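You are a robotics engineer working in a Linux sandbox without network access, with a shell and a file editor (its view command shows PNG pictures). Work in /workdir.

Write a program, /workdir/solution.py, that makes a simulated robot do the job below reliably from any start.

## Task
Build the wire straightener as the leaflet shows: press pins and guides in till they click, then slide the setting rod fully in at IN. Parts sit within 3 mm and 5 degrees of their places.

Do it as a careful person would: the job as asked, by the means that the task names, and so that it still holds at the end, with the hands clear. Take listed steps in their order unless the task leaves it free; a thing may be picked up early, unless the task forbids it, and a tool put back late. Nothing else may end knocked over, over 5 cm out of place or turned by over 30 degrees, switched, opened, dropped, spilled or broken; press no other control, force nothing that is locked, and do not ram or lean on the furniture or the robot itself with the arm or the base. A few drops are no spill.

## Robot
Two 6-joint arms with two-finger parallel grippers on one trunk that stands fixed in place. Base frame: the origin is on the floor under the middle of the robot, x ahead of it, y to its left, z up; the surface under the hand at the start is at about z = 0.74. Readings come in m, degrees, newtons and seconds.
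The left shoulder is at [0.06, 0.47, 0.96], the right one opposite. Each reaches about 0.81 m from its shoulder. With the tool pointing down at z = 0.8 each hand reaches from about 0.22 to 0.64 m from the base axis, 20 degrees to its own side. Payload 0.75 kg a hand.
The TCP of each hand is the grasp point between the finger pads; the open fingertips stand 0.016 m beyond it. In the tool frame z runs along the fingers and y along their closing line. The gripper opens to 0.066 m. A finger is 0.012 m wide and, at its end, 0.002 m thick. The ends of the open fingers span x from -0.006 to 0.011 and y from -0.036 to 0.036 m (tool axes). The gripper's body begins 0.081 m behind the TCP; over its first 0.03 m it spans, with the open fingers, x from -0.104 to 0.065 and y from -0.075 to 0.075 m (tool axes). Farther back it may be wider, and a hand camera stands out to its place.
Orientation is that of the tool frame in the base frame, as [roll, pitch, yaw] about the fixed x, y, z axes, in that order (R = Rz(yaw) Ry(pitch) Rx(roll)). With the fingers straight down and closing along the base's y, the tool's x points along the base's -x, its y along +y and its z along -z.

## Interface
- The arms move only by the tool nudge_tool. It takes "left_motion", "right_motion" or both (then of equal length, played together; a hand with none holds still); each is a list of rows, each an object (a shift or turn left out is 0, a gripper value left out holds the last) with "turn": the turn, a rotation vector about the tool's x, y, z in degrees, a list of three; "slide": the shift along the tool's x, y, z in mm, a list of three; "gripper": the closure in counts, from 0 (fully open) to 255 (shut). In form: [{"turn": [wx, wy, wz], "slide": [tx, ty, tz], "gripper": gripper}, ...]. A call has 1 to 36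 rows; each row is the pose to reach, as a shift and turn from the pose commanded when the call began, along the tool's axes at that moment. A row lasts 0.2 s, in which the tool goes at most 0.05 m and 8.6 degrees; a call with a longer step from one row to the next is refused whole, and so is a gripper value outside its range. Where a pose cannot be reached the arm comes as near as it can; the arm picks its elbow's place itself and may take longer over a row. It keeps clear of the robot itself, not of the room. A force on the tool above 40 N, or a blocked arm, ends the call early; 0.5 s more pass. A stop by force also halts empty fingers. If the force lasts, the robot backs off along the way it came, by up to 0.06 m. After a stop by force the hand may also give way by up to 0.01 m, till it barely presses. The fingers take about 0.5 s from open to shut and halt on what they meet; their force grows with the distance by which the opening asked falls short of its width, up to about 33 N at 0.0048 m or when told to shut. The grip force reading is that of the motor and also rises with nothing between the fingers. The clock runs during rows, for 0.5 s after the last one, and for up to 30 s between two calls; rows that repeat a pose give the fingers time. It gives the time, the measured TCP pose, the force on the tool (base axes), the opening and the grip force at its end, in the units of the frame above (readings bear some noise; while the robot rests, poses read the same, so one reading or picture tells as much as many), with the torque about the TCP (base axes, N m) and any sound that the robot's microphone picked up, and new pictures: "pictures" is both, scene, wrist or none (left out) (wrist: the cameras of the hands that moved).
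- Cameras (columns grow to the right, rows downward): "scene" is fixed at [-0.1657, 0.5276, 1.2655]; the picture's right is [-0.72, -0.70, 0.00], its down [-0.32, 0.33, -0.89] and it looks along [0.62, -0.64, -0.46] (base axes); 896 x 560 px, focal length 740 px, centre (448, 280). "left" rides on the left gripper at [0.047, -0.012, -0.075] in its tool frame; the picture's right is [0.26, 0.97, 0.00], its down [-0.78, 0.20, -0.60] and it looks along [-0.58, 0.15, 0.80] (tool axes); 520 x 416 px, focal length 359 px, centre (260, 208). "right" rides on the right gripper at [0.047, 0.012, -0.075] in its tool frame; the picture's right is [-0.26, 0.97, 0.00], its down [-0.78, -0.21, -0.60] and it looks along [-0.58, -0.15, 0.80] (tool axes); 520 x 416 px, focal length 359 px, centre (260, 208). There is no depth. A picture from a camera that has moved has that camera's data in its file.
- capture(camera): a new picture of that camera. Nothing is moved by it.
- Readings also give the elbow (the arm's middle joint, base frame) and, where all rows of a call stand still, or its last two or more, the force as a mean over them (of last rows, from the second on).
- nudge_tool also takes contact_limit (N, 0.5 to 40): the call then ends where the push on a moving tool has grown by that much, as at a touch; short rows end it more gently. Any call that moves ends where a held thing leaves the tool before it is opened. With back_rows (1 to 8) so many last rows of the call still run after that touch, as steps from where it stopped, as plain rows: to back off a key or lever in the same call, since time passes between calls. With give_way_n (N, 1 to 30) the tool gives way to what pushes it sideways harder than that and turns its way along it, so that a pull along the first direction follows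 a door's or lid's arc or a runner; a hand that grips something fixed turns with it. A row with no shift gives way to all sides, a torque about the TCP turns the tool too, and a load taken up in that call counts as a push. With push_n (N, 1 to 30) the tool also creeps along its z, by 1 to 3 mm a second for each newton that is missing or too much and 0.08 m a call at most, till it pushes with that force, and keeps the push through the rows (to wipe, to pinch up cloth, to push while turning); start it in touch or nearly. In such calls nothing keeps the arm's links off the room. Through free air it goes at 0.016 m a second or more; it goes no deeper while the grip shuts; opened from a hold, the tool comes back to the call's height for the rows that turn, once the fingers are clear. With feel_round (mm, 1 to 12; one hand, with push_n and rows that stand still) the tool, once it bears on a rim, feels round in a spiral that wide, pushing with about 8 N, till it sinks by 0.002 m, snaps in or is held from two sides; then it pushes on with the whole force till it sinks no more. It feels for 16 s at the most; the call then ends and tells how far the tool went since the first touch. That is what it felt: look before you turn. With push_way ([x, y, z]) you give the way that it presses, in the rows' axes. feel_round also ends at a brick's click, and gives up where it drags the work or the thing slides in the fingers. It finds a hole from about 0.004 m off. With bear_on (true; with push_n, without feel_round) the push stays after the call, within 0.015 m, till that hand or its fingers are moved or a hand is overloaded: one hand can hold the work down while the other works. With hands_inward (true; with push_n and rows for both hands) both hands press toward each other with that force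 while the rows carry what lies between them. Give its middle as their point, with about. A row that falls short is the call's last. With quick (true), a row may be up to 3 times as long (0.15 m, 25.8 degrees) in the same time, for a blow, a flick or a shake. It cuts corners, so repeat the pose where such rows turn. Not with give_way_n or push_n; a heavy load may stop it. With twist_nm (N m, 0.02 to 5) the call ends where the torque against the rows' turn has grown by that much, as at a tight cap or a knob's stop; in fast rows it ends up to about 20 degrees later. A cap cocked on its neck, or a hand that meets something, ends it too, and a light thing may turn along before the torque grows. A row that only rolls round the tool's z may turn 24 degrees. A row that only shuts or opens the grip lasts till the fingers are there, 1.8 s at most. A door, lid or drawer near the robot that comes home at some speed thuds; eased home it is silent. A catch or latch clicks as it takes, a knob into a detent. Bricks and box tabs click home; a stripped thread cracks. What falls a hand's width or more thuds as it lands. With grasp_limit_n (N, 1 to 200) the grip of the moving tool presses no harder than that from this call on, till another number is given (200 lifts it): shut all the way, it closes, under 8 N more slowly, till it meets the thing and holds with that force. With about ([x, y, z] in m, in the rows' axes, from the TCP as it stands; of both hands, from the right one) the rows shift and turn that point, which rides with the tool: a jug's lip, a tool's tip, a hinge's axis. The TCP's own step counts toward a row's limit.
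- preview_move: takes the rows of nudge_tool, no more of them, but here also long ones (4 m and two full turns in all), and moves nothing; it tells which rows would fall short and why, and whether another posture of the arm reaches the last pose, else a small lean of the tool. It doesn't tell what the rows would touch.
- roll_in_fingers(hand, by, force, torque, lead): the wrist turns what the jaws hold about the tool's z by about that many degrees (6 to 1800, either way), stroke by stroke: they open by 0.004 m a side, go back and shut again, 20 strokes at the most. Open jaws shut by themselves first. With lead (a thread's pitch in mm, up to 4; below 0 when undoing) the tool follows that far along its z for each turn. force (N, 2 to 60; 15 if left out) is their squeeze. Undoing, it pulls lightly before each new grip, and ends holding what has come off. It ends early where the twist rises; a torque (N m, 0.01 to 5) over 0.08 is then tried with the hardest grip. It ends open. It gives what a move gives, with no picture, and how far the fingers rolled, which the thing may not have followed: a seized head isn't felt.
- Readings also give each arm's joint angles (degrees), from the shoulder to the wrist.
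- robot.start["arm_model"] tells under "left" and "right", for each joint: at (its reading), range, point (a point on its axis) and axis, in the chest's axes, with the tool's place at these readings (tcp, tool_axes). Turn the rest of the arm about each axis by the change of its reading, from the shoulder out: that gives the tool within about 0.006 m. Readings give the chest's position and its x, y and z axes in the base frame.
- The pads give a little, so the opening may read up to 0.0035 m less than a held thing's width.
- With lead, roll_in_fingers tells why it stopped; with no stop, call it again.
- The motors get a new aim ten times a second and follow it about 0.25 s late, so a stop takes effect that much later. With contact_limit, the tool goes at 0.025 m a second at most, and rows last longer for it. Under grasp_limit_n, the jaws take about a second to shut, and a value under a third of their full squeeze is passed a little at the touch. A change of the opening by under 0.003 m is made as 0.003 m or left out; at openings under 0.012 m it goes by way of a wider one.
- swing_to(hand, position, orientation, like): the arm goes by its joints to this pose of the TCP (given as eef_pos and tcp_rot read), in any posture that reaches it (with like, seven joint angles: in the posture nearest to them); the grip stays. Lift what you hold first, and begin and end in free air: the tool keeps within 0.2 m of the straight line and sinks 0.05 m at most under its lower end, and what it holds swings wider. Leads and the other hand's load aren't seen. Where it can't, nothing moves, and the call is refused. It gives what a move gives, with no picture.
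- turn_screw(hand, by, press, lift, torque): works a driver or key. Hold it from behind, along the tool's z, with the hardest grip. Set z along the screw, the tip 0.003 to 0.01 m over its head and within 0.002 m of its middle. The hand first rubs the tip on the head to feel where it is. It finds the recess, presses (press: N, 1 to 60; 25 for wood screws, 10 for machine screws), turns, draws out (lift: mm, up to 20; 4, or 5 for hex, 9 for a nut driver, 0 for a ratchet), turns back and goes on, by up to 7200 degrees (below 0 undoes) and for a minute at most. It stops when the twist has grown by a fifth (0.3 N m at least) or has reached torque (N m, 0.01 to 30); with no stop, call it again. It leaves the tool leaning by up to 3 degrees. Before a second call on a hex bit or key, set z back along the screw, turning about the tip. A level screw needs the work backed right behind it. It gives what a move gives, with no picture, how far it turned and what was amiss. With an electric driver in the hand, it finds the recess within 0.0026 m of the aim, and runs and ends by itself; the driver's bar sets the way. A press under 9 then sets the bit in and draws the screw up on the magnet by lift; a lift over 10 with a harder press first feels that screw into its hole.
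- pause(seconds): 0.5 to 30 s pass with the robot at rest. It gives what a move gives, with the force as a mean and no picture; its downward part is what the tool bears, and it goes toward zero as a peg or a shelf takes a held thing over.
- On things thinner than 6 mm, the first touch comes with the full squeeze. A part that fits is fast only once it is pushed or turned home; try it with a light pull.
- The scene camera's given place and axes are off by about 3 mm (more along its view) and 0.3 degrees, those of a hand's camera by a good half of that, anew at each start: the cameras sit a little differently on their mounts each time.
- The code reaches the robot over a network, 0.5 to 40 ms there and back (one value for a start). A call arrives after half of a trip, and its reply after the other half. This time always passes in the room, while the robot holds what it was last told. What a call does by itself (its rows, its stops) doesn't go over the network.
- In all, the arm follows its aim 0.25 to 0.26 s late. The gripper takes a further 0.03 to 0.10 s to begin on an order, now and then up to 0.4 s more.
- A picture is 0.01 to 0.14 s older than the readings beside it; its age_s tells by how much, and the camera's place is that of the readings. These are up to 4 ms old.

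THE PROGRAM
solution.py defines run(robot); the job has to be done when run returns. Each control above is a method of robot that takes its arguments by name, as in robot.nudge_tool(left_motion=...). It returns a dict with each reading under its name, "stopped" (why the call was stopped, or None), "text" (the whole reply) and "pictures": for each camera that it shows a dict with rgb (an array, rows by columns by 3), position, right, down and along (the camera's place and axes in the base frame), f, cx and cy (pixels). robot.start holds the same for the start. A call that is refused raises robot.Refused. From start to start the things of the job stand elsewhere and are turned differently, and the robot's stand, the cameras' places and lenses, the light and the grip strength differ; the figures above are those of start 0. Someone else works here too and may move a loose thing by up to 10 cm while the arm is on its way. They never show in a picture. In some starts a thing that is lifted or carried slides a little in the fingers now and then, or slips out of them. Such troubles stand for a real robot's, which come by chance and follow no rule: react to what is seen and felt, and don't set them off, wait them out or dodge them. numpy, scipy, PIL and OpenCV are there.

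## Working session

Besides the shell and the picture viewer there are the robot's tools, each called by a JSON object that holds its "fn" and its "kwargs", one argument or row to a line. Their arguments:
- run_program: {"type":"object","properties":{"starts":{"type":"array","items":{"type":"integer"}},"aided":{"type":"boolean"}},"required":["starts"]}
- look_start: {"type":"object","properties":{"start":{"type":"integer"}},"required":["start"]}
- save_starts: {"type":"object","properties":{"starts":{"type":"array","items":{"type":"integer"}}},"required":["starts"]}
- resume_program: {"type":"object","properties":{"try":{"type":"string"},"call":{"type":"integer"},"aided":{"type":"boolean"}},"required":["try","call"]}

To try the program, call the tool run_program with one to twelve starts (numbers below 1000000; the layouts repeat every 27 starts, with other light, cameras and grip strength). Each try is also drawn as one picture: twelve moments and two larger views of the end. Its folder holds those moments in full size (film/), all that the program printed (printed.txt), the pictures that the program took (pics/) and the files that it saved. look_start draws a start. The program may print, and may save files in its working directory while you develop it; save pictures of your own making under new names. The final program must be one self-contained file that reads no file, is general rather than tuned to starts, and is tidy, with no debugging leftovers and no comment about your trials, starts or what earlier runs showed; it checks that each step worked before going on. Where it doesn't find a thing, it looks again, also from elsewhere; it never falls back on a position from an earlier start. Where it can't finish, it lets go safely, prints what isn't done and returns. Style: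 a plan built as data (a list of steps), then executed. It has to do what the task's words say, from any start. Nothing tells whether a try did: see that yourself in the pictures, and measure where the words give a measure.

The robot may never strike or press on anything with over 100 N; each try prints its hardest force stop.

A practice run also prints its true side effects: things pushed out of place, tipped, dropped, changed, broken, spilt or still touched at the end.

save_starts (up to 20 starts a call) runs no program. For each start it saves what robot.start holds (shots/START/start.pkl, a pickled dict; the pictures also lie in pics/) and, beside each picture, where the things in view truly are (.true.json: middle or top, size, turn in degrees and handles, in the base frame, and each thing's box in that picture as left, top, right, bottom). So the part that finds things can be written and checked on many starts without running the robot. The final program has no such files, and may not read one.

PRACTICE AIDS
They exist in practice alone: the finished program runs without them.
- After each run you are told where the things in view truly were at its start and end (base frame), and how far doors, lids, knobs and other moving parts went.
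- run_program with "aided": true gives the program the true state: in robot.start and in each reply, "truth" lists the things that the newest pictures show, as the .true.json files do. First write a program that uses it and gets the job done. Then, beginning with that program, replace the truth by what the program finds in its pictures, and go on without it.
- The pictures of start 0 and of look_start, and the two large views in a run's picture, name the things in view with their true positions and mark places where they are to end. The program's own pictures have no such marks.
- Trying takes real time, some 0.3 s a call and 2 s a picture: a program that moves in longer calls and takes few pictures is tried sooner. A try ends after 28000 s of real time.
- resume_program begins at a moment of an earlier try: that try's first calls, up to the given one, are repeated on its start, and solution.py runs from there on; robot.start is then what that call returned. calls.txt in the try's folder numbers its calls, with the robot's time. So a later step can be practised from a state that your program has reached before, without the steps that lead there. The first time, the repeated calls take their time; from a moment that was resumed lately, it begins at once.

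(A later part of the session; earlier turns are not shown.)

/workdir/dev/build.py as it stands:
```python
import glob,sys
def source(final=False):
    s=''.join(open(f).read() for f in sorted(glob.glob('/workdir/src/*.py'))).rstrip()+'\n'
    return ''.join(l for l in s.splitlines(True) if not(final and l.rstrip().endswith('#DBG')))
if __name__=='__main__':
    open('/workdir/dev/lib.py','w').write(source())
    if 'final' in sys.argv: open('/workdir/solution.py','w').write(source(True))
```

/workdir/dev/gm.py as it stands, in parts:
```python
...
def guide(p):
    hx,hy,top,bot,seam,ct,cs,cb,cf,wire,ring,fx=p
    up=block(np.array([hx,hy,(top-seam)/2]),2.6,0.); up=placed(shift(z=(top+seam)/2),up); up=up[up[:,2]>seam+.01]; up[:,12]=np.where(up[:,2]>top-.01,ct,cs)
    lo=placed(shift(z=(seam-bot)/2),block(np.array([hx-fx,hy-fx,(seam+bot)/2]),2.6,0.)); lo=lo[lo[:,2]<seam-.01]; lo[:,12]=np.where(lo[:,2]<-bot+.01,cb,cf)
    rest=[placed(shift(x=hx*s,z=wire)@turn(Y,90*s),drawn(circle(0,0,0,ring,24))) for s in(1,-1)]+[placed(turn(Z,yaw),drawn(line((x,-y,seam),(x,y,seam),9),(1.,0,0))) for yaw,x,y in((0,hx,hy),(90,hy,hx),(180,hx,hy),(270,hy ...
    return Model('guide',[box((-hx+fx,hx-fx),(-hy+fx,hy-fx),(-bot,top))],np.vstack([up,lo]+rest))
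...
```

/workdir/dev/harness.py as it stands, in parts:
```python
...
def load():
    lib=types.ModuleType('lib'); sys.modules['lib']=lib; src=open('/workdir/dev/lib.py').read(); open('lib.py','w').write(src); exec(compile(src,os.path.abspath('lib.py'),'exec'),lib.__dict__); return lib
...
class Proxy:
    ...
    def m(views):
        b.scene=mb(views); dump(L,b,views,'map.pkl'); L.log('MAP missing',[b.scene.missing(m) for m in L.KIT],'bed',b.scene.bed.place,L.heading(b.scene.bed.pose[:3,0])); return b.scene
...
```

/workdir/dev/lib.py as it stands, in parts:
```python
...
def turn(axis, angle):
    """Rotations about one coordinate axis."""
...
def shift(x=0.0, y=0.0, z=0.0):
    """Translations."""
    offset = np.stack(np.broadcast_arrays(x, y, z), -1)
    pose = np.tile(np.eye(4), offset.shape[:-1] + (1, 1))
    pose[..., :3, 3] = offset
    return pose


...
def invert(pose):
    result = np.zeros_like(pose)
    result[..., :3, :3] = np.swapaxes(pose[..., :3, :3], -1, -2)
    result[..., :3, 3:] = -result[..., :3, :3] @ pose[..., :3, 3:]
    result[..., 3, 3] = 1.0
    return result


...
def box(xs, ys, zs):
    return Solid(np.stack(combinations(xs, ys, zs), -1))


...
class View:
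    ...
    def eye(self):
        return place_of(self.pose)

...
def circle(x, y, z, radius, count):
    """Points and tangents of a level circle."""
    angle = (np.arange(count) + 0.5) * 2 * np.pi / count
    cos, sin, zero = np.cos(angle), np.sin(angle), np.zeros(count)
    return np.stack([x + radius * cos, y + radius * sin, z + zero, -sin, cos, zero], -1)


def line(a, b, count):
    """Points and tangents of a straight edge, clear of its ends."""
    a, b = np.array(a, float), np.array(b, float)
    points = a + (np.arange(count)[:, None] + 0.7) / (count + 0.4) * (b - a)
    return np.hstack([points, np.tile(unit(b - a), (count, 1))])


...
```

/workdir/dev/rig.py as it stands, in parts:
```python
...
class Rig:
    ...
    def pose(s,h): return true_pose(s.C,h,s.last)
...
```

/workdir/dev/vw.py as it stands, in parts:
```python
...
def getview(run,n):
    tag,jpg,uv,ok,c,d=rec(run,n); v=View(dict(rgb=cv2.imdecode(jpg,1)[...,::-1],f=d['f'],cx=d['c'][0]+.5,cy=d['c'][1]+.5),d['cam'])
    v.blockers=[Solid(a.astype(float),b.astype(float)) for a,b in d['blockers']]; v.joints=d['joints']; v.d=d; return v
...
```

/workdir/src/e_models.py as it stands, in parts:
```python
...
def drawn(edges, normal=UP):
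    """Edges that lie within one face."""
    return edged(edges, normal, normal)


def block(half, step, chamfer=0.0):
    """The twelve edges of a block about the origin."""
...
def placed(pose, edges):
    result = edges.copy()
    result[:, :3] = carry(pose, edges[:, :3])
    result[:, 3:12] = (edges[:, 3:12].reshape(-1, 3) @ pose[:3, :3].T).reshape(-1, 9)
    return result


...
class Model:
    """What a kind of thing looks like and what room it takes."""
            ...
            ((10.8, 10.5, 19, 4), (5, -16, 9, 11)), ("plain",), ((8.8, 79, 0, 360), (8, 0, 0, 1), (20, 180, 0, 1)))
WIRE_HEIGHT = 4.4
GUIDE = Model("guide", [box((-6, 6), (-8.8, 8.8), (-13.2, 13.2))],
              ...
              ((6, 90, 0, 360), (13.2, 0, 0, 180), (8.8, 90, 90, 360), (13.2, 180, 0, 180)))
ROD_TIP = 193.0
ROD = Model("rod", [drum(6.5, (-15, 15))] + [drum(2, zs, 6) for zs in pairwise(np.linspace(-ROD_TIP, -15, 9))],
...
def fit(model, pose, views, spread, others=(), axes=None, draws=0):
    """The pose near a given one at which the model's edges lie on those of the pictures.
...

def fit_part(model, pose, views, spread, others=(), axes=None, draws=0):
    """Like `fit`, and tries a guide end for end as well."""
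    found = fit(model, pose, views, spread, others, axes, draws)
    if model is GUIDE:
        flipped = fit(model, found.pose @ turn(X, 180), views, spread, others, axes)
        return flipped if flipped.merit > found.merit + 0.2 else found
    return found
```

```bash
cd /workdir; cat src/z_run.py; cat dev/harness.py; cat dev/sol_rod.py dev/sol_whole.py; cat dev/gm.py
```

```text
# ------------------------------------------------------------------ the job

MOST_MOVES = 24   # for one seat, with those that mend setbacks


@dataclass(eq=False)
class Step:
    words: str
    action: Callable   # makes one move for a seat, or for the step if it has no seats
    seats: list = ()


class Builder(Fitter):
    """Works through the steps and mends what goes wrong."""

    def __init__(self, robot):
        super().__init__(robot)
        self.done = set()   # the finished steps among those without seats

    def prepare(self, step):
        self.survey()
        self.done.add(step)

    def make_room(self, step):
        move = self.planner.clearing()
        if move:
            self.make(move)
        else:
            self.done.add(step)

    def make(self, move):
        """Picks a part up; tells whether it is still in hand and bound for the bed."""
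        log('MOVE', move.thing.model.name, move.arm.hand, move.thing.place, 'final' if move.stop is None else place_of(move.stop), 'worth %.1f' % move.worth, 'tilt %.0f' % angle_between((move.thing.pose @ move.approach)[:3, Z], -UP), 't %.0f' % self.rig.reply['time_s'])  #DBG
        self.pick(move)
        if move.stop is not None:
            self.put_down(move.stop)
        return move.stop is None

    def fetch(self, seat):
        """Makes one move toward a seat; tells whether its part is in hand now."""
        stretch = seat.model in (GUIDE, ROD) and self.planner.awkward(seat) and self.planner.haul()
        if stretch:
            self.haul(*stretch)
            return False
        return self.make(self.planner.plan(seat))

    def haul(self, move, beds):
        """Draws the bed over the bench by one of its pins."""
        log('HAUL', move.arm.hand, self.scene.bed.place, heading(self.scene.bed.pose[:3, X]), '->', place_of(beds[-1]), heading(beds[-1, :3, X]))  #DBG
        arm = self.grasp(move, lambda pin, view: self.follow_bed(view)).arm
        grip = invert(self.scene.bed.pose) @ arm.tool()
        self.rig.track(arm, moved(beds @ grip, 2.0 * UP))
        self.scene.move_bed(arm.tool() @ invert(grip))
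        self.follow_bed(self.let_go(arm, move.width + 12.0))
        log('  hauled', self.scene.bed.place, heading(self.scene.bed.pose[:3, X]))  #DBG

    def stand_in(self, seat):
        """One move for an upright part; one that will not be pressed home is taken out again."""
        thing = self.scene.fitted.get(seat)
        if thing is None:
            if self.fetch(seat):
                self.set_in(seat)
                self.park(self.other(self.rig.working))
        elif self.presses[thing] < 3:
            self.press(seat)
        else:
            self.scene.forget(thing)
            self.scene.loose.append(thing)

    def slide_in(self, seat):
        """One move for the rod."""
        if seat in self.scene.fitted:
            self.slide_on(seat)
        elif self.fetch(seat):
            self.thread(seat)

    def audit(self, views, goal):
        """Checks what stands in the bed without having clicked, and whether a part has fallen into the goal."""
        scene, views = self.scene, self.anchored(views, self.scene.bed.pose)
        guess = None
        if isinstance(goal, Seat) and goal not in scene.fitted and goal.model is not ROD:
            guess = scene.fitted[goal] = Thing(goal.model, scene.bed.pose @ goal.pose @ shift(z=goal.way[0]))
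        for seat, thing in reversed(list(scene.fitted.items())):
            if (seat.clicks and seat in scene.seated) or any(top.under is seat for top in scene.fitted):
                continue
            found = self.measure(seat, views)
            if found.support < 0.55 and thing is not guess:
                astray = fit(seat.model, found.pose, views, BY_SEAT, self.screens(thing), draws=1200)
                log('  ASTRAY', np.array(seat.stance(invert(self.scene.bed.pose) @ astray.pose)), '%.2f %d' % (astray.support, astray.count))  #DBG
                found = astray if astray.support > max(0.6, found.support + 0.1) and astray.count > 60 else found
            if found.support > (0.62 if thing is guess else 0.48) and found.count > 25:
                scene.loose = [other for other in scene.loose
                               if other.model is not seat.model or length(other.place - place_of(found.pose)) > 12.0]
                self.judge(seat, found.pose)
            elif found.count > 40 or seat not in scene.seated:
                scene.forget(thing)

    def review(self, views, middle, reach):
        """Brings the map of the loose parts up to date; tells whether none is lost."""
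        scene = self.scene
        scene.weed(views)
        if scene.missing(ROD):
            scene.stand = scene.find_block(STAND, views, BENCH) or scene.stand
            scene.find_rod(views)
        Search(scene, views, middle, reach).run()
        log('REVIEW missing', [scene.missing(model) for model in KIT], 'bed', scene.bed.place, heading(scene.bed.pose[:3, X]))  #DBG
        return not any(map(scene.missing, KIT))

    def recover(self, setback, goal):
        """Comes clear after a setback and looks about, farther afield if something is lost."""
        scene, missing = self.scene, isinstance(setback, Missing)
        place, *views = setback.args if missing else [self.rig.working.point(PAD)]
        self.planner.shunned += [] if missing else self.aimed
        self.aimed = []
        self.come_clear()
        before = scene.bed.place
        close = self.pictures_of(before, 3)
        if not scene.refind_bed(close) and not scene.refind_bed(self.tour(scene.middle)):
            raise Setback("the bed is not to be seen")
        if length(scene.bed.place - before) > 30.0:
            close = self.pictures_of(scene.bed.place, 3)
        self.audit(close, goal)
        views += close + (self.pictures_of(place, 3) if length((place - scene.bed.place)[:2]) > 70.0 else [])
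        if not self.review(views, place, 140.0):
            self.review(views + self.tour(scene.middle), scene.middle, 400.0)

    def pending(self, plan):
        """What is left of the steps: a seat that is begun comes first, then the far before the near."""
        def rank(seat):
            return (seat not in self.scene.fitted, -(self.scene.bed.pose @ seat.pose)[X, 3]) if self.scene else ()

        done = self.done | (self.scene.seated if self.scene else set())
        return [(step, goal) for step in plan for goal in sorted(step.seats, key=rank) or [step] if goal not in done]

    def execute(self, plan):
        """Works through the steps, going back to any that has come undone."""
        moves, setback = Counter(), None
        while self.pending(plan):
            step, goal = self.pending(plan)[0]
            moves[goal] += 1
            if moves[goal] > (MOST_MOVES if self.scene else 3):
                break
            try:
                if setback and self.scene:
                    self.recover(setback, goal)
                else:
                    CHECKPOINT(self, goal)  #DBG
                    step.action(self, goal)
                setback = None
            except Setback as trouble:
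                log('SETBACK', type(trouble).__name__, trouble.args[0])  #DBG
                setback = trouble

    def withdraw(self):
        """Leaves both hands empty and clear."""
        for _ in range(3):
            with suppress(Setback):
                if self.scene:
                    self.come_clear()
                for arm in self.arms:
                    self.park(arm)
                return


PLAN = [Step("map the bench", Builder.prepare),
        Step("move parts away that the work would hem in", Builder.make_room),
        Step("set the five bushes into the bed", Builder.stand_in, BUSHES),
        Step("put a roller on each bush", Builder.stand_in, ROLLERS),
        Step("press the five axle pins in till they click", Builder.stand_in, PINS),
        Step("press the two wire guides in till they click", Builder.stand_in, GUIDES),
        Step("slide the setting rod fully in at IN", Builder.slide_in, [WIRE_PATH])]


def run(robot):
    builder = Builder(robot)
    builder.execute(PLAN)
    builder.withdraw()
    left = Counter(step for step, _ in builder.pending(PLAN))
    for step, count in left.items():
        print("Not done: %s%s." % (step.words, " (%d left)" % count if len(step.seats) > 1 else ""))
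    if not left:
        print("The wire straightener is built.")
"""Development wrapper: logs, overlays, state dumps and resuming."""
import sys,pickle,time,traceback,os,types,shutil,glob
def load():
    lib=types.ModuleType('lib'); sys.modules['lib']=lib; src=open('/workdir/dev/lib.py').read(); open('lib.py','w').write(src); exec(compile(src,os.path.abspath('lib.py'),'exec'),lib.__dict__); return lib
class GiveUp(Exception): pass
def allseats(L): return L.BUSHES+L.ROLLERS+L.PINS+L.GUIDES+[L.WIRE_PATH]
class Proxy:
    def __init__(s,robot,st,start=None): s.r=robot; s.st=st; s.start=start or robot.start; s.Refused=robot.Refused
    def __getattr__(s,name):
        f=getattr(s.r,name)
        def g(**a):
            r=f(**a); s.st.count+=1
            for l in r.get('text','').split('\n'):
                if l.startswith('heard') or 'out of reach' in l or 'short' in l: print('      [%s]'%l[:200],file=s.st.f)
            if r.get('stopped'): print('      [STOPPED %s]'%r['stopped'][:200],file=s.st.f)
            return r
        return g
def state(L,b):
    S=allseats(L); sc=b.scene; fit=list(sc.fitted.values())
    return dict(errors=[a.errors for a in b.arms],commands=[a.command for a in b.arms],sure=[a.sure for a in b.arms],joints=[a.joints for a in b.arms],tints=[b.tints.get(a) for a in b.arms+[None]],
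      things=[(t.model.name,t.pose) for t in sc.things() if t not in fit],fitted=[(S.index(k),t.pose) for k,t in sc.fitted.items()],done=[S.index(k) for k in sc.seated],scene_pose=b.calibration.scene_pose())
def restore(L,b,d):
    S=allseats(L); M={m.name:m for m in list(L.KIT)+[L.STATION,L.LEAFLET,L.STAND,L.BED]}
    sc=b.scene=L.Scene(L.np.array([P for n,P in d['things'] if n=='tray']))
    for n,P in d['things']:
        if n in('station','leaflet','stand','bed'): setattr(sc,n,L.Thing(M[n],P))
        elif n!='tray': sc.loose.append(L.Thing(M[n],P))
    sc.fitted={S[k]:L.Thing(S[k].model,P) for k,P in d['fitted']}; sc.seated={S[k] for k in d['done']}; b.done=set(L.PLAN[:1])
    for a,e,c,s,q in zip(b.arms,d['errors'],d['commands'],d['sure'],d['joints']): a.errors,a.command,a.sure,a.joints=e,c,s,q
    b.tints=dict(zip(b.arms+[None],d['tints'])); b.calibration=types.SimpleNamespace(scene_pose=lambda:d['scene_pose'])
def attach(L,robot,cls=None):
    np,cv2=L.np,L.cv2; f=open('log.txt','w'); calls=[]; n=[0]; os.makedirs('ov',exist_ok=True); st=types.SimpleNamespace(b=None,calls=calls,f=f,count=0,points={})
    L.LOG.append(lambda *a:print(*(('%.2f'%x if isinstance(x,float) else x) for x in a),file=f,flush=True))
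    def show(tag,views,model,pose,others):
        for view in views:
            e=L.sighted(model,pose,view,others); uv,nn=view.normals(*L.posed(pose,e))
            if len(e): off,cl=view.edge_search(uv,nn,1.5)
            else: off=cl=np.zeros(0)
            n[0]+=1; pickle.dump((tag,cv2.imencode('.jpg',view.rgb[...,::-1],[1,95])[1],uv,(cl>.25)&(abs(off)<1),view.project(L.place_of(pose)[None])[0],
                dict(cam=view.pose,f=view.focal,c=view.centre,pose=pose,model=getattr(model,'name','assembly'),joints=view.joints,hand=view.arm and view.arm.hand,opening=view.arm and view.arm.opening,blockers=[(s.corners.astype('f4'),s.planes.astype('f4')) for s in view.blockers])),open('ov/%04d.pkl'%n[0],'wb'))
            print('      #%d c%d'%(n[0],st.count),file=f)
    L.SHOW.append(show); play=L.Rig.play
    def play2(self,arm,commands,opening=None,picture=False):
        q0=arm.joints.copy()
        try: return play(self,arm,commands,opening,picture)
        finally:
            r=self.reply; J=arm.jacobian(arm.joints); F=np.array(r[arm.hand+'_ft_force']); T=np.array(r[arm.hand+'_ft_torque'])
            calls.append((arm.hand,sys._getframe(1).f_code.co_name,sys._getframe(2).f_code.co_name,q0,np.array(commands)[-3:],arm.joints.copy(),J[:3].T@F*np.degrees(.001)+J[3:].T@T,F,bool(st.b and st.b.hold),st.count))
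    L.Rig.play=play2
    start=None; found=None
    if robot.start['time_s']>1:
        for p in sorted(glob.glob('/workdir/runs/*/points.pkl')):
            for k,d in pickle.load(open(p,'rb')).items():
                if abs(d['time']-robot.start['time_s'])<15 and max(abs(np.subtract(robot.start[h+'_eef_pos'],d['eef'][h])).max() for h in('left','right'))<3e-4: found=(p,k,d)
        start=pickle.load(open(found[2]['origin'],'rb'))['start']; st.count=found[1]; print('RESUMED',found[:2],file=f)
    b=st.b=(cls or L.Builder)(Proxy(robot,st,start)); mb=b.map_bench; st.origin=None
    if found: restore(L,b,found[2]); b.rig.note(robot.start); st.origin=found[2]['origin']; b.done|=set(L.PLAN[:2])
    def m(views):
        b.scene=mb(views); dump(L,b,views,'map.pkl'); L.log('MAP missing',[b.scene.missing(m) for m in L.KIT],'bed',b.scene.bed.place,L.heading(b.scene.bed.pose[:3,0])); return b.scene
    b.map_bench=m
    def checkpoint(b,goal):
        if b.scene and not b.hold:
            S=allseats(L); r=b.rig.reply; print('POINT c%d t%.0f'%(st.count,r['time_s']),(goal.model.name,S.index(goal)) if goal in S else '','done',len(b.scene.seated),file=f,flush=True)
            st.points[st.count]=dict(state(L,b),time=r['time_s'],eef={h:r[h+'_eef_pos'] for h in('left','right')},origin=st.origin); pickle.dump(st.points,open('points.pkl','wb'))
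    L.CHECKPOINT=checkpoint; rec=b.recover; st.setbacks=0; t0=robot.start['time_s']
    def recover(*a):
        st.setbacks+=1
        if st.setbacks>st.most or b.rig.reply['time_s']-t0>st.limit: raise GiveUp
        return rec(*a)
    b.recover=recover; st.most,st.limit=9,1500
    if not found:
        os.makedirs('/workdir/dbg/starts',exist_ok=True); st.origin='/workdir/dbg/starts/%d_%d.pkl'%(time.time(),abs(hash(tuple(robot.start['left_eef_pos'])))%10**8)
        pickle.dump(dict(start={k:v for k,v in robot.start.items() if k!='truth'}),open(st.origin,'wb'))
    return st
def dump(L,e,views,name):
    cv2=L.cv2; s={k:v for k,v in e.rig.robot.start.items() if k!='truth'}
    pickle.dump(dict(state(L,e),start=s,views=[(None if v.arm is None else e.arms.index(v.arm),v.joints,v.pose,cv2.imencode('.png',v.rgb)[1],v.focal,v.centre,[(b.corners,b.planes) for b in v.blockers]) for v in views]),open(name,'wb'))
def guarded(st,fn):
    try: fn()
    except GiveUp: print('GAVE UP',file=st.f); print('GAVE UP (dev limit)')
    except Exception: print(traceback.format_exc(),file=st.f,flush=True); print('EXCEPTION')
    finally:
        pickle.dump(st.calls,open('calls.pkl','wb')); print('END cpu %.0f sim %.0f calls %d'%(time.process_time(),st.b.rig.reply['time_s'],st.count),file=st.f,flush=True)
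import sys; sys.path.insert(0,'/workdir/dev')
import harness
def run(robot):
    L=harness.load(); st=harness.attach(L,robot); L.Builder=lambda robot:st.b
    del L.PLAN[2:5]; st.most=3; L.Planner.awkward=lambda *a:False
    harness.guarded(st,lambda:L.run(robot))
import sys; sys.path.insert(0,'/workdir/dev')
import harness
def run(robot):
    L=harness.load(); st=harness.attach(L,robot); L.Builder=lambda robot:st.b
    harness.guarded(st,lambda:L.run(robot))
from vw import *
def guide(p):
    hx,hy,top,bot,seam,ct,cs,cb,cf,wire,ring,fx=p
    up=block(np.array([hx,hy,(top-seam)/2]),2.6,0.); up=placed(shift(z=(top+seam)/2),up); up=up[up[:,2]>seam+.01]; up[:,12]=np.where(up[:,2]>top-.01,ct,cs)
    lo=placed(shift(z=(seam-bot)/2),block(np.array([hx-fx,hy-fx,(seam+bot)/2]),2.6,0.)); lo=lo[lo[:,2]<seam-.01]; lo[:,12]=np.where(lo[:,2]<-bot+.01,cb,cf)
    rest=[placed(shift(x=hx*s,z=wire)@turn(Y,90*s),drawn(circle(0,0,0,ring,24))) for s in(1,-1)]+[placed(turn(Z,yaw),drawn(line((x,-y,seam),(x,y,seam),9),(1.,0,0))) for yaw,x,y in((0,hx,hy),(90,hy,hx),(180,hx,hy),(270,hy,hx))]
    return Model('guide',[box((-hx+fx,hx-fx),(-hy+fx,hy-fx),(-bot,top))],np.vstack([up,lo]+rest))
D=[]
for r in sorted(glob.glob('/workdir/runs/01[78]*')):
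    for f in sorted(glob.glob(r+'/ov/*.pkl')):
        d=pickle.load(open(f,'rb'))
        if len(d)>5 and d[5]['model']=='guide' and d[0] in('gauge','refit','side') and len(d[3])>50 and d[3].mean()>.55: D.append(getview(r.split('/')[-1],int(f[-8:-4])))
print(len(D)); D=D[::max(1,len(D)//45)]; P=[v.d['pose'] for v in D]
def score(p,upd=False):
    m=guide(p); F=[fit(m,q,[v],(1,1,1,2,2,2)) for v,q in zip(D,P)]
    if upd: P[:]=[fit(m,q,[v],(1.5,1.5,1.5,4,4,4),draws=200).pose for v,q in zip(D,P)]
    return np.mean([f.support for f in F])
if __name__=='__main__':
  print('old',np.mean([fit(GUIDE,v.d['pose'],[v],(1,1,1,2,2,2)).support for v in D]))
  p=np.array([6,9,13.5,13.5,-4.5,.7,.6,.9,.3,4.5,5.4,0.]); score(p,True); best=score(p); print(best); np.set_printoptions(precision=2)
  for step in(.3,.3,.15,.1):
    for k in (0,2,3,4,5,6,7,8,10,11):
        for s in(1,-1):
            while True:
                q=p.copy(); q[k]+=s*step
                if k in(5,6,7,8) and q[k]<0: break
                v=score(q)
                if v>best+.0007: best,p=v,q
                else: break
    score(p,True); best=score(p); print(step,best,p,flush=True)
```

```bash
cd /workdir; python - <<'E'
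import json,glob
f=sorted(glob.glob('shots/*/pics/*scene*.true.json')+glob.glob('shots/*/*scene*.true.json'))[0]
d=json.load(open(f)); 
for t in (d if isinstance(d,list) else d.get('things',d)):
    if 'guide' in json.dumps(t) or 'rod' in json.dumps(t): print(t)
E
cat dev/vw.py; cat dev/mv.sh; cat dev/lg.sh; dev/lg.sh 018_start13 | head -90
```

```text
{'name': 'red-handled setting rod', 'centre': [0.404, -0.005, 0.77], 'size': [0.013, 0.013, 0.208], 'yaw': -177.0, 'tilt': 90, 'foot_top_z': [0.762, 0.778], 'box': [352, 316, 471, 389]}
from mp import *
import harness,lib
def rec(run,n): return pickle.load(open(glob.glob('/workdir/runs/%s*'%run)[0]+'/ov/%04d.pkl'%n,'rb'))
def getview(run,n):
    tag,jpg,uv,ok,c,d=rec(run,n); v=View(dict(rgb=cv2.imdecode(jpg,1)[...,::-1],f=d['f'],cx=d['c'][0]+.5,cy=d['c'][1]+.5),d['cam'])
    v.blockers=[Solid(a.astype(float),b.astype(float)) for a,b in d['blockers']]; v.joints=d['joints']; v.d=d; return v
def builder(run,call):
    P=pickle.load(open(glob.glob('/workdir/runs/%s*'%run)[0]+'/points.pkl','rb')); d=P[max(k for k in P if k<=call)]
    b=Builder(FakeRobot(pickle.load(open(d['origin'],'rb'))['start'])); harness.restore(lib,b,d); return b
#!/bin/bash
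# mv.sh RUN n [exclude]: the log of the n-th move
awk -v n=$2 '/^MOVE|^HAUL/{k++} k==n{print}' /workdir/runs/$1/log.txt | grep -vE "${3:-track|settle}" | sed -E 's/\[ +/[/g; s/  +/ /g; s/\. /.0 /g' | awk '/^ #/{printf "%s",$1; next} /^ (aim|sink|bear|track|settle)/{ if($1==p){$1=""; printf " |%s",$0} else {p=$1; printf "\n%s",$0}; next} {p=""; printf "\n%s ",$0}' | cut -c1-${4:-420}; echo
#!/bin/bash
# lg.sh RUN [pattern]
grep -E "${2:-MOVE|SUNK|PRESSED|LANDED|ASTRAY|GAVE|CHECK|SETBACK|STOPPED|heard|Error|REVIEW|HAUL|hauled|END|weeded|ROD}" /workdir/runs/$1/log.txt | sed -E 's/; the commanded pose is now the measured one//; s/\[ +/[/g; s/  +/ /g' | cut -c1-150
MOVE guide right [585.1 -143.2 745.9] final worth 10.8 tilt 35 t 64
 LANDED guide [-0.1 -0.5 -0.3] tilt 52
 SUNK 1.0 of 6.5
 LANDED guide [-0.1 0.6 -1.7] tilt 52
 SUNK 9.4 of 6.5
 CHECK guide [1. 0.4 1.1] 0.80 120 2
 [heard: snap]
 PRESSED 1.1 of 1.0 1
MOVE guide right [536.1 -282.5 745.9] [419.3 -69.7 746. ] worth 16.5 tilt 1 t 181
MOVE guide left [418. -69.6 745.7] final worth 10.3 tilt 33 t 216
 LANDED guide [0. 2.1 -3.2] tilt 55
 SUNK 8.5 of 6.5
 CHECK guide [9.3 1. 0.9] 0.46 168 2
SETBACK Missing [486.2 81. 774.3]
 CHECK guide [3.2 1.5 3. ] 0.38 270 3
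 ASTRAY [6.2 5.4 10.5] 0.37 195
REVIEW missing [0, 0, 1, 0, 0] bed [493.3 4.2 762. ] -84.64
REVIEW missing [0, 0, 1, 0, 0] bed [493.3 4.2 762. ] -84.64
SETBACK Missing [493.3 4.2 762. ]
 CHECK guide [-5.3 1.1 179. ] 0.44 120 3
REVIEW missing [0, 0, 1, 0, 0] bed [493.6 4.4 762. ] -84.61
REVIEW missing [0, 0, 1, 0, 0] bed [493.6 4.4 762. ] -84.61
SETBACK Missing [493.6 4.4 762. ]
 CHECK guide [-5.3 1. 178.1] 0.42 127 3
REVIEW missing [0, 0, 1, 0, 0] bed [493.5 4.3 762. ] -84.61
REVIEW missing [0, 0, 1, 0, 0] bed [493.5 4.3 762. ] -84.61
SETBACK Missing [493.5 4.3 762. ]
GAVE UP
END cpu 144 sim 568 calls 241
```

```bash
cd /workdir; dev/mv.sh 018_start13 3 | head -40; python - <<'E'
import json,glob
for f in sorted(glob.glob('shots/*/pics/*scene*.true.json')+glob.glob('shots/*/*scene*.true.json'))[:1]:
    d=json.load(open(f)); 
    for t in (d if isinstance(d,list) else d.get('things',d)): print(t['name'],t['size'],t['centre'],t.get('tilt'))
E
```

```text
MOVE guide left [418.0 -69.6 745.7] final worth 10.3 tilt 33 t 216 
 refit guide [0.6 0.6 -0.9] 0.68 76 #30
 gripped 17.5 of 17.6 from 25.6 [-0.9 -1.2 -0.8] 
 gauge [-0.1 0.4 1.3 -0.1 -0.2 0.3] 0.73 0.64 64 #31
 gauge [1.5 -0.5 -3.6 0.1 -0.1 -0.1] 0.68 0.64 61 #32
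 bed [0.9 0.5 -0.1 -0.3 -0.2 -0.3] 0.88 121 #33
 post across 0.93 shown 1.00 at 180 room 45 of 387 
 aim [-0.5 0.2] -7.0 0.3
 gauge [0.1 -0.0 -0.1 0.0 -0.1 0.2] 0.78 0.67 61 #34
 bed [0.0 0.1 -0.2 -0.3 -0.2 0.0 ] 0.83 108 #35
 side [-1.0 -1.3 -0.9] 0.61 76 #36
 bed [-0.8 -0.6 0.9 0.1 -0.1 0.2] 0.76 107 #37
 ENTRY [-2.6 1.2 -7.1] [-2.4 3.2 -4.9] [-2.8 4.1 -6.4] 
 aim [-0.9 3.1] -6.4 0.6 | [-1.2 2.4] -5.7 0.4 | [1.0 -1.] -1.7 0.4 | [1.7 -1.8] -0.9 0.5 | [3.5 -1.9] -2.6 0.8 | [0.6 -1.4] -5.7 0.3 | [-0.8 0.0 ] -8.1 0.2 | [-0.1 -0.6] -7.5 0.6 | [0.6 0.4] -7.8 0.7 | [0.5 0.6] -8.2 0.8 | [-0.0 -0.3] -8.7 0.9
 sink 11.4 lag -0.56 | 10.6 lag -0.30 | 10.3 lag -0.10 | 7.7 lag -0.18 | 5.6 lag -0.20 | 2.0 lag -0.27 | 0.7 lag -0.22 | -0.6 lag -0.11
 LANDED guide [0.0 2.1 -3.2] tilt 55 
 bear 2 [-0.7 2.9 -8.5] [-6.1, 4.2, 6.2]
 SUNK 8.5 of 6.5 
 bed [0.5 -0.0 -0.2 0.0 -0.2 0.1] 0.83 242 #38
 bed [-1.7 -0.3 0.8 0.0 -0.2 0.2] 0.78 106 #39
 CHECK guide [9.3 1.0 0.9] 0.46 168 2 #40#41
SETBACK Missing [486.2 81.0 774.3] 
 refind bed [-1.0 0.0 -0.0 0.1 -0.0 0.1] 0.76 798 
 bed [0.8 -0.5 -1.0 -0.2 -0.2 0.0 ] 0.80 271 #42
 bed [-0.2 0.4 -0.2 0.2 0.0 -0.1] 0.79 249 #43
 bed [0.6 0.2 -0.9 0.2 -0.3 -0.1] 0.81 281 #44
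 CHECK guide [3.2 1.5 3.0 ] 0.38 270 3 #45#46#47
 ASTRAY [6.2 5.4 10.5] 0.37 195 
 search [406.2 -56.0 750.0 ] 0.62 None 0.00 0 
 search [460.2 37.0 772.0 ] 0.61 None 0.00 0 
 search [457.2 55.0 772.0 ] 0.60 guide 0.34 128 
 search [460.2 19.0 772.0 ] 0.60 None 0.00 0 
 search [391.2 -62.0 750.0 ] 0.59 None 0.00 0 
 search [463.2 4.0 772.0 ] 0.58 None 0.00 0 
 search [463.2 -11.0 772.0 ] 0.54 guide 0.43 69 
 search [412.2 -41.0 750.0 ] 0.54 None 0.00 0 
 search [388.2 -47.0 750.0 ] 0.52 None 0.00 0 
 search [400.2 -32.0 750.0 ] 0.49 None 0.00 0 
 search [421.2 -56.0 750.0 ] 0.49 None 0.00 0 
orange straightener bed [0.18, 0.072, 0.022] [0.548, -0.02, 0.751] 0
long bronze bush [0.016, 0.016, 0.02] [0.346, -0.147, 0.75] 0
white grooved roller [0.034, 0.034, 0.015] [0.316, 0.092, 0.747] 0
long bronze bush [0.016, 0.016, 0.02] [0.566, 0.197, 0.766] 0
white grooved roller [0.034, 0.034, 0.015] [0.384, 0.281, 0.747] 0
long bronze bush [0.016, 0.016, 0.02] [0.54, 0.111, 0.75] 0
white grooved roller [0.034, 0.034, 0.015] [0.378, 0.198, 0.763] 0
long bronze bush [0.016, 0.016, 0.02] [0.359, 0.097, 0.748] 90
white grooved roller [0.034, 0.034, 0.015] [0.584, 0.088, 0.747] 0
long bronze bush [0.016, 0.016, 0.02] [0.573, -0.092, 0.75] 0
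white grooved roller [0.034, 0.034, 0.015] [0.518, 0.213, 0.763] 0
red-handled setting rod [0.013, 0.013, 0.208] [0.404, -0.005, 0.77] 90
steel axle pin [0.022, 0.022, 0.04] [0.335, -0.104, 0.749] 79
steel axle pin [0.022, 0.022, 0.04] [0.308, -0.212, 0.749] 79
steel axle pin [0.022, 0.022, 0.04] [0.45, -0.164, 0.764] 0
steel axle pin [0.022, 0.022, 0.04] [0.418, -0.311, 0.749] 79
```

```bash
cd /workdir; cat dev/ov.py | head -30; python dev/ov.py 018_start13 34:60 36:60 40:70 41:60 45:60 46:60
```

```text
import sys,pickle,cv2,numpy as np,glob
# ov.py RUN n[:r] ... ; r=0 whole picture
d=glob.glob('/workdir/runs/%s*'%sys.argv[1])[0]; ims=[]; S=416
for a in sys.argv[2:]:
    n,r=(list(map(int,a.split(':')))+[70])[:2]; tag,jpg,uv,ok,c=pickle.load(open(d+"/ov/%04d.pkl"%n,"rb"))[:5]; im=cv2.imdecode(jpg,1)
    if r==0: c=np.array(im.shape[1::-1])/2; r=im.shape[1]/2
    s=S/2/r; im=cv2.warpAffine(im,np.array([[s,0,(r-c[0])*s],[0,s,(r-c[1])*s]]),(S,S),flags=cv2.INTER_CUBIC)
    for p,g in zip((uv-c+r)*s,ok): cv2.circle(im,(int(round(p[0])),int(round(p[1]))),1,(0,255,0) if g else (255,0,255),-1)
    cv2.putText(im,'%d %s'%(n,tag),(3,15),0,.55,(0,255,255),2); ims.append(im)
k=min(4,len(ims)); ims+=[ims[0]*0]*(-len(ims)%k); cv2.imwrite('/workdir/dbg/a.png',np.vstack([np.hstack(ims[i:i+k]) for i in range(0,len(ims),k)]))
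```

View /workdir/dbg/a.png

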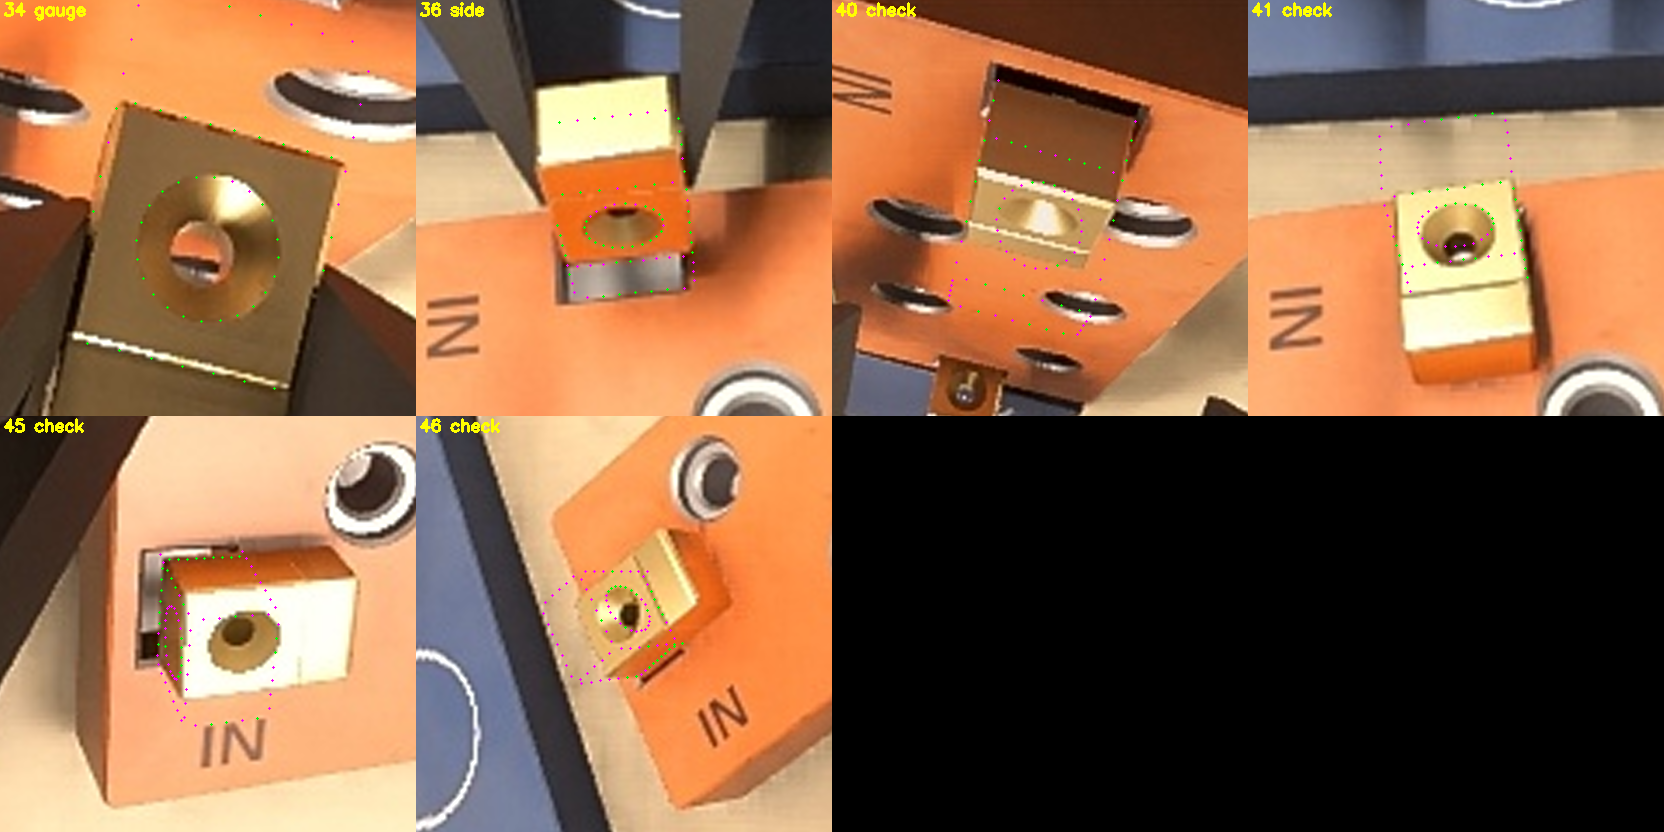

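```bash
cd /workdir; export OMP_NUM_THREADS=1 OPENBLAS_NUM_THREADS=1; cp -r src old/v18; python - <<'E'
import re
p='src/e_models.py'; s=open(p).read()
a=s.index('WIRE_HEIGHT = 4.4'); b=s.index('ROD_TIP = 193.0')
s=s[:a]+'''WIRE_HOLE = shift(z=4.5)
GUIDE = Model("guide", [box((-6, 6), (-9, 9), (-13.4, 13.2))],
              np.vstack([placed(shift(z=-0.15), block(np.array([6, 9, 13.3]), 2.6, 0.35))] + [
                  placed(WIRE_HOLE @ turn(Y, 90 * side), drawn(circle(0, 0, 6, 5.5, 24))) for side in (1, -1)] + [
                  placed(turn(Z, yaw), drawn(line((x, -y, -4.5), (x, y, -4.5), 9), (1.0, 0.0, 0.0)))
                  for yaw, x, y in ((0, 6, 9), (90, 9, 6), (180, 6, 9), (270, 9, 6))]), (), ("brass",),
              ((6, 90, 0, 360), (13.4, 0, 0, 180), (9, 90, 90, 360), (13.2, 180, 0, 180)))
'''+s[b:]
a=s.index('def fit_part')
s=s[:a]+'''def fit_part(model, pose, views, spread, others=(), axes=None, draws=0):
    """Like `fit`, and tries a guide end for end as well, about its middle and about its hole."""
    found = fit(model, pose, views, spread, others, axes, draws)
    if model is GUIDE:
        flipped = max((fit(model, found.pose @ pivot @ turn(X, 180) @ invert(pivot), views, spread, others, axes)
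                       for pivot in (np.eye(4), WIRE_HOLE)), key=lambda found: found.merit)
        return flipped if flipped.merit > found.merit + 0.2 else found
    return found
'''
open(p,'w').write(s)
E
python dev/build.py; cat > dev/gf.py <<'E'
from vw import *
import gm
M2=gm.guide([6,9,13.05,13.5,-4.5,.1,.3,.75,.35,4.5,5.5,0])
rows=[]
for r in sorted(glob.glob('/workdir/runs/01[678]*')):
    for f in sorted(glob.glob(r+'/ov/*.pkl')):
        d=pickle.load(open(f,'rb'))
        if len(d)>5 and d[5]['model']=='guide' and d[0] in('gauge','refit','side'):
            n=int(f[-8:-4]); v=getview(r.split('/')[-1],n); P=v.d['pose']; sp=(1.5,1.5,1.5,2,2,2)
            a=fit(GUIDE,P,[v],sp,draws=200); m=fit(M2,P,[v],sp,draws=200)
            fl=[fit(GUIDE,a.pose@pv@turn(X,180)@invert(pv),[v],sp) for pv in(np.eye(4),WIRE_HOLE)]
            print(r[-11:],n,d[0],'%.2f %3d m %.1f | fitted %.2f |'%(a.support,a.count,a.merit,m.support),' '.join('%.2f %3d %+.1f'%(x.support,x.count,x.merit-a.merit) for x in fl)); rows.append((a.support,m.support))
print(np.mean(rows,0)*100)
E
cd dev; python gf.py 2>&1 | tail -130
```

```text
84
018_start13 1 refit 0.75  84 m 4.1 | fitted 0.75 | 0.53  84 -2.0 0.53  84 -2.0
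018_start13 2 gauge 0.79  59 m 3.7 | fitted 0.79 | 0.43  57 -2.7 0.74  51 -0.6
018_start13 3 gauge 0.81  59 m 3.9 | fitted 0.83 | 0.39  58 -3.2 0.60  51 -1.8
018_start13 5 gauge 0.84  59 m 4.2 | fitted 0.84 | 0.41  58 -3.3 0.67  51 -1.5
018_start13 7 side 0.74  74 m 3.8 | fitted 0.66 | 0.60  70 -1.3 0.67  69 -0.7
018_start13 9 gauge 0.80  66 m 4.1 | fitted 0.85 | 0.46  65 -2.8 0.66  51 -1.5
018_start13 11 side 0.60  76 m 2.7 | fitted 0.64 | 0.52  78 -0.7 0.55  78 -0.5
018_start13 13 gauge 0.88  66 m 4.7 | fitted 0.88 | 0.48  58 -3.3 0.61  50 -2.5
018_start13 15 side 0.74  74 m 3.8 | fitted 0.80 | 0.60  77 -1.2 0.62  84 -0.8
018_start13 17 gauge 0.84  59 m 4.2 | fitted 0.81 | 0.45  58 -3.0 0.64  50 -1.7
018_start13 19 side 0.63  76 m 2.9 | fitted 0.69 | 0.55  74 -0.7 0.57  82 -0.4
018_start13 26 refit 0.65  84 m 3.2 | fitted 0.66 | 0.35  84 -2.7 0.89  84 +2.3
018_start13 27 gauge 0.66  66 m 3.0 | fitted 0.66 | 0.30  66 -2.9 0.81  76 +1.5
018_start13 28 gauge 0.64  67 m 2.8 | fitted 0.69 | 0.44  69 -1.6 0.65  76 +0.3
018_start13 29 refit 0.66  84 m 3.3 | fitted 0.67 | 0.40  84 -2.3 0.81  84 +1.4
018_start13 30 refit 0.62  84 m 3.0 | fitted 0.62 | 0.32  84 -2.8 0.88  84 +2.4
018_start13 31 gauge 0.71  61 m 3.2 | fitted 0.70 | 0.24  58 -3.7 0.91  55 +1.3
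018_start13 32 gauge 0.67  59 m 2.9 | fitted 0.67 | 0.30  63 -2.9 0.77  53 +0.6
018_start13 34 gauge 0.69  59 m 3.0 | fitted 0.71 | 0.35  59 -2.6 0.77  53 +0.4
018_start13 36 side 0.70  78 m 3.5 | fitted 0.59 | 0.45  76 -2.2 0.63  77 -0.6
/018_start2 1 refit 0.79  67 m 4.0 | fitted 0.78 | 0.50  67 -2.4 0.60  67 -1.5
/018_start2 2 gauge 0.80  59 m 3.8 | fitted 0.77 | 0.43  58 -2.8 0.71  50 -0.9
/018_start2 3 gauge 0.70  66 m 3.3 | fitted 0.71 | 0.38  66 -2.6 0.53  52 -1.6
/018_start2 5 gauge 0.78  66 m 3.9 | fitted 0.80 | 0.40  59 -3.1 0.65  52 -1.4
/018_start2 7 side 0.64  78 m 3.0 | fitted 0.62 | 0.51  75 -1.2 0.62  83 -0.1
/018_start2 9 gauge 0.82  59 m 4.0 | fitted 0.79 | 0.44  58 -2.9 0.63  50 -1.7
/018_start2 11 side 0.57  76 m 2.4 | fitted 0.54 | 0.48  75 -0.8 0.45  84 -1.0
/018_start2 13 gauge 0.81  59 m 4.0 | fitted 0.81 | 0.35  58 -3.6 0.64  51 -1.5
/018_start2 15 side 0.64  76 m 2.9 | fitted 0.62 | 0.62  76 -0.1 0.52  84 -1.0
/018_start2 17 gauge 0.75  59 m 3.5 | fitted 0.76 | 0.48  65 -2.0 0.57  51 -1.6
/018_start2 19 side 0.67  72 m 3.1 | fitted 0.71 | 0.40  76 -2.3 0.64  82 +0.0
/018_start2 21 gauge 0.81  66 m 4.1 | fitted 0.81 | 0.39  58 -3.4 0.65  51 -1.6
/018_start2 23 side 0.67  76 m 3.2 | fitted 0.60 | 0.59  76 -0.7 0.54  80 -1.1
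/018_start2 25 gauge 0.81  66 m 4.2 | fitted 0.83 | 0.42  58 -3.3 0.60  51 -2.0
/018_start2 27 side 0.72  74 m 3.6 | fitted 0.65 | 0.52  80 -1.6 0.54  84 -1.4
/018_start2 29 gauge 0.80  59 m 3.8 | fitted 0.81 | 0.39  59 -3.1 0.61  51 -1.6
/018_start2 31 side 0.66  75 m 3.1 | fitted 0.66 | 0.58  76 -0.6 0.64  78 -0.1
/018_start2 33 gauge 0.78  59 m 3.7 | fitted 0.79 | 0.38  59 -3.0 0.66  51 -1.1
/018_start2 35 side 0.70  79 m 3.6 | fitted 0.68 | 0.60  79 -0.9 0.60  81 -0.9
/018_start2 42 refit 0.64  96 m 3.3 | fitted 0.60 | 0.58  96 -0.6 0.55  96 -0.8
/018_start2 43 gauge 0.67  75 m 3.2 | fitted 0.65 | 0.49  75 -1.6 0.65  67 -0.4
/018_start2 44 gauge 0.72  75 m 3.6 | fitted 0.71 | 0.46  75 -2.2 0.68  66 -0.6
/018_start2 45 refit 0.63  96 m 3.2 | fitted 0.65 | 0.55  96 -0.7 0.46  96 -1.6
/018_start2 46 refit 0.80  58 m 3.8 | fitted 0.81 | 0.72  58 -0.6 0.49  58 -2.3
/018_start2 47 gauge 0.97  30 m 3.7 | fitted 0.97 | 0.71  29 -1.5 0.84  21 -1.2
/018_start2 48 gauge 0.81  30 m 2.8 | fitted 0.76 | 0.61  29 -1.2 0.74  21 -0.8
/018_start2 50 gauge 0.75  30 m 2.5 | fitted 0.85 | 0.70  29 -0.3 0.70  20 -0.7
/018_start2 52 side 0.77  68 m 3.8 | fitted 0.76 | 0.57  78 -1.4 0.53  68 -2.0
018_start25 1 refit 0.66  96 m 3.5 | fitted 0.65 | 0.49  96 -1.6 0.56  96 -1.0
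018_start25 2 gauge 0.76  74 m 4.0 | fitted 0.76 | 0.52  76 -2.0 0.68  65 -0.9
018_start25 3 gauge 0.74  76 m 3.9 | fitted 0.74 | 0.49  76 -2.2 0.74  65 -0.3
018_start25 4 refit 0.72  96 m 4.1 | fitted 0.70 | 0.52  96 -2.0 0.60  96 -1.1
018_start25 5 refit 0.75  58 m 3.4 | fitted 0.75 | 0.79  58 +0.3 0.64  58 -0.8
018_start25 6 gauge 0.93  11 m 2.1 | fitted 0.92 | 0.89  11 -0.1 0.49  19 -1.3
018_start25 7 gauge 0.94  11 m 2.1 | fitted 0.92 | 0.93  11 -0.0 0.52  13 -1.3
018_start25 9 gauge 0.93  12 m 2.2 | fitted 0.91 | 0.93  10 -0.2 0.57  16 -1.1
018_start25 11 side 0.68  48 m 2.6 | fitted 0.67 | 0.52  55 -1.0 0.56  42 -0.9
018_start25 18 refit 0.80  84 m 4.5 | fitted 0.84 | 0.49  84 -2.8 0.64  84 -1.4
018_start25 19 gauge 0.73  69 m 3.6 | fitted 0.81 | 0.47  69 -2.1 0.72  57 -0.4
018_start25 20 gauge 0.82  69 m 4.3 | fitted 0.82 | 0.48  69 -2.8 0.59  57 -2.1
018_start25 21 refit 0.89  84 m 5.4 | fitted 0.86 | 0.63  84 -2.4 0.65  84 -2.2
018_start25 22 refit 0.82  84 m 4.8 | fitted 0.83 | 0.58  84 -2.3 0.62  84 -1.9
018_start25 23 gauge 0.76  69 m 3.8 | fitted 0.76 | 0.43  68 -2.7 0.55  57 -1.9
018_start25 24 gauge 0.77  69 m 3.9 | fitted 0.86 | 0.52  69 -2.1 0.58  56 -1.8
018_start25 25 refit 0.88  84 m 5.3 | fitted 0.86 | 0.61  84 -2.4 0.67  84 -1.9
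018_start25 26 refit 0.85  84 m 5.1 | fitted 0.81 | 0.60  84 -2.4 0.65  84 -1.9
018_start25 27 gauge 0.84  69 m 4.5 | fitted 0.88 | 0.48  69 -3.0 0.64  56 -2.0
018_start25 28 gauge 0.84  68 m 4.4 | fitted 0.86 | 0.45  69 -3.2 0.62  57 -2.1
018_start25 29 refit 0.86  84 m 5.1 | fitted 0.84 | 0.61  84 -2.3 0.66  84 -1.8
018_start25 30 refit 0.82  84 m 4.7 | fitted 0.80 | 0.56  84 -2.4 0.60  84 -2.0
018_start25 31 gauge 0.80  70 m 4.2 | fitted 0.80 | 0.48  68 -2.7 0.54  58 -2.3
018_start25 32 gauge 0.81  71 m 4.3 | fitted 0.84 | 0.48  69 -2.8 0.60  57 -2.0
018_start25 33 refit 0.90  84 m 5.5 | fitted 0.88 | 0.64  84 -2.4 0.69  84 -1.9
018_start25 34 refit 0.70  84 m 3.6 | fitted 0.74 | 0.52  84 -1.6 0.54  84 -1.5
018_start25 35 gauge 0.73  59 m 3.3 | fitted 0.76 | 0.50  66 -1.7 0.77  52 +0.1
018_start25 36 gauge 0.79  59 m 3.7 | fitted 0.82 | 0.41  57 -2.9 0.73  51 -0.7
018_start25 38 gauge 0.85  60 m 4.2 | fitted 0.87 | 0.48  59 -2.9 0.75  51 -1.0
018_start25 40 side 0.71  94 m 4.0 | fitted 0.73 | 0.48  91 -2.3 0.48  91 -2.3
/018_start6 1 refit 0.73  84 m 3.9 | fitted 0.71 | 0.51  84 -2.0 0.60  84 -1.2
/018_start6 2 gauge 0.64  68 m 2.8 | fitted 0.59 | 0.51  69 -1.0 0.48  63 -1.4
/018_start6 3 gauge 0.74  68 m 3.6 | fitted 0.79 | 0.53  68 -1.8 0.63  63 -1.0
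/018_start6 4 refit 0.74  84 m 4.0 | fitted 0.75 | 0.53  84 -1.9 0.53  84 -2.0
/018_start6 5 refit 0.84  58 m 4.1 | fitted 0.81 | 0.76  58 -0.7 0.51  58 -2.6
/018_start6 12 refit 0.82  84 m 4.8 | fitted 0.83 | 0.59  84 -2.1 0.70  67 -1.4
/018_start6 13 gauge 0.77  59 m 3.6 | fitted 0.73 | 0.49  58 -2.2 0.70  51 -0.8
/018_start6 14 gauge 0.75  67 m 3.7 | fitted 0.68 | 0.47  59 -2.4 0.66  51 -1.1
/018_start6 16 gauge 0.68  59 m 2.9 | fitted 0.74 | 0.43  71 -1.8 0.52  54 -1.3
/018_start6 18 side 0.51  81 m 1.9 | fitted 0.53 | 0.47  78 -0.4 0.54  84 +0.3
/018_start6 19 gauge 0.78  59 m 3.7 | fitted 0.79 | 0.40  58 -2.9 0.59  51 -1.6
/018_start6 21 side 0.58  79 m 2.5 | fitted 0.51 | 0.54  77 -0.4 0.53  82 -0.5
/018_start6 22 gauge 0.75  59 m 3.5 | fitted 0.72 | 0.40  59 -2.7 0.63  51 -1.1
/018_start6 24 side 0.55  69 m 2.0 | fitted 0.55 | 0.51  68 -0.3 0.43  75 -0.9
/018_start6 26 refit 0.88  58 m 4.4 | fitted 0.85 | 0.72  58 -1.2 0.63  58 -1.9
/018_start6 27 gauge 0.86  33 m 3.2 | fitted 0.86 | 0.72  37 -0.6 0.44  49 -2.2
/018_start6 28 gauge 0.89  33 m 3.4 | fitted 0.87 | 0.67  37 -1.1 0.42  49 -2.5
/018_start6 29 refit 0.88  58 m 4.4 | fitted 0.87 | 0.81  58 -0.5 0.53  58 -2.7
/018_start6 30 refit 0.84  58 m 4.1 | fitted 0.80 | 0.70  58 -1.1 0.47  58 -2.8
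/018_start6 31 gauge 0.97  12 m 2.3 | fitted 0.79 | 0.97  12 +0.0 0.58  19 -1.1
/018_start6 32 gauge 0.91  10 m 1.9 | fitted 0.92 | 0.92  10 +0.0 0.46  15 -1.3
/018_start6 34 gauge 0.90  11 m 2.0 | fitted 0.78 | 0.91  10 -0.1 0.46  15 -1.4
/018_start6 36 side 0.65  57 m 2.6 | fitted 0.64 | 0.42  65 -1.7 0.35  52 -2.2
[76.05 75.7 ]
```

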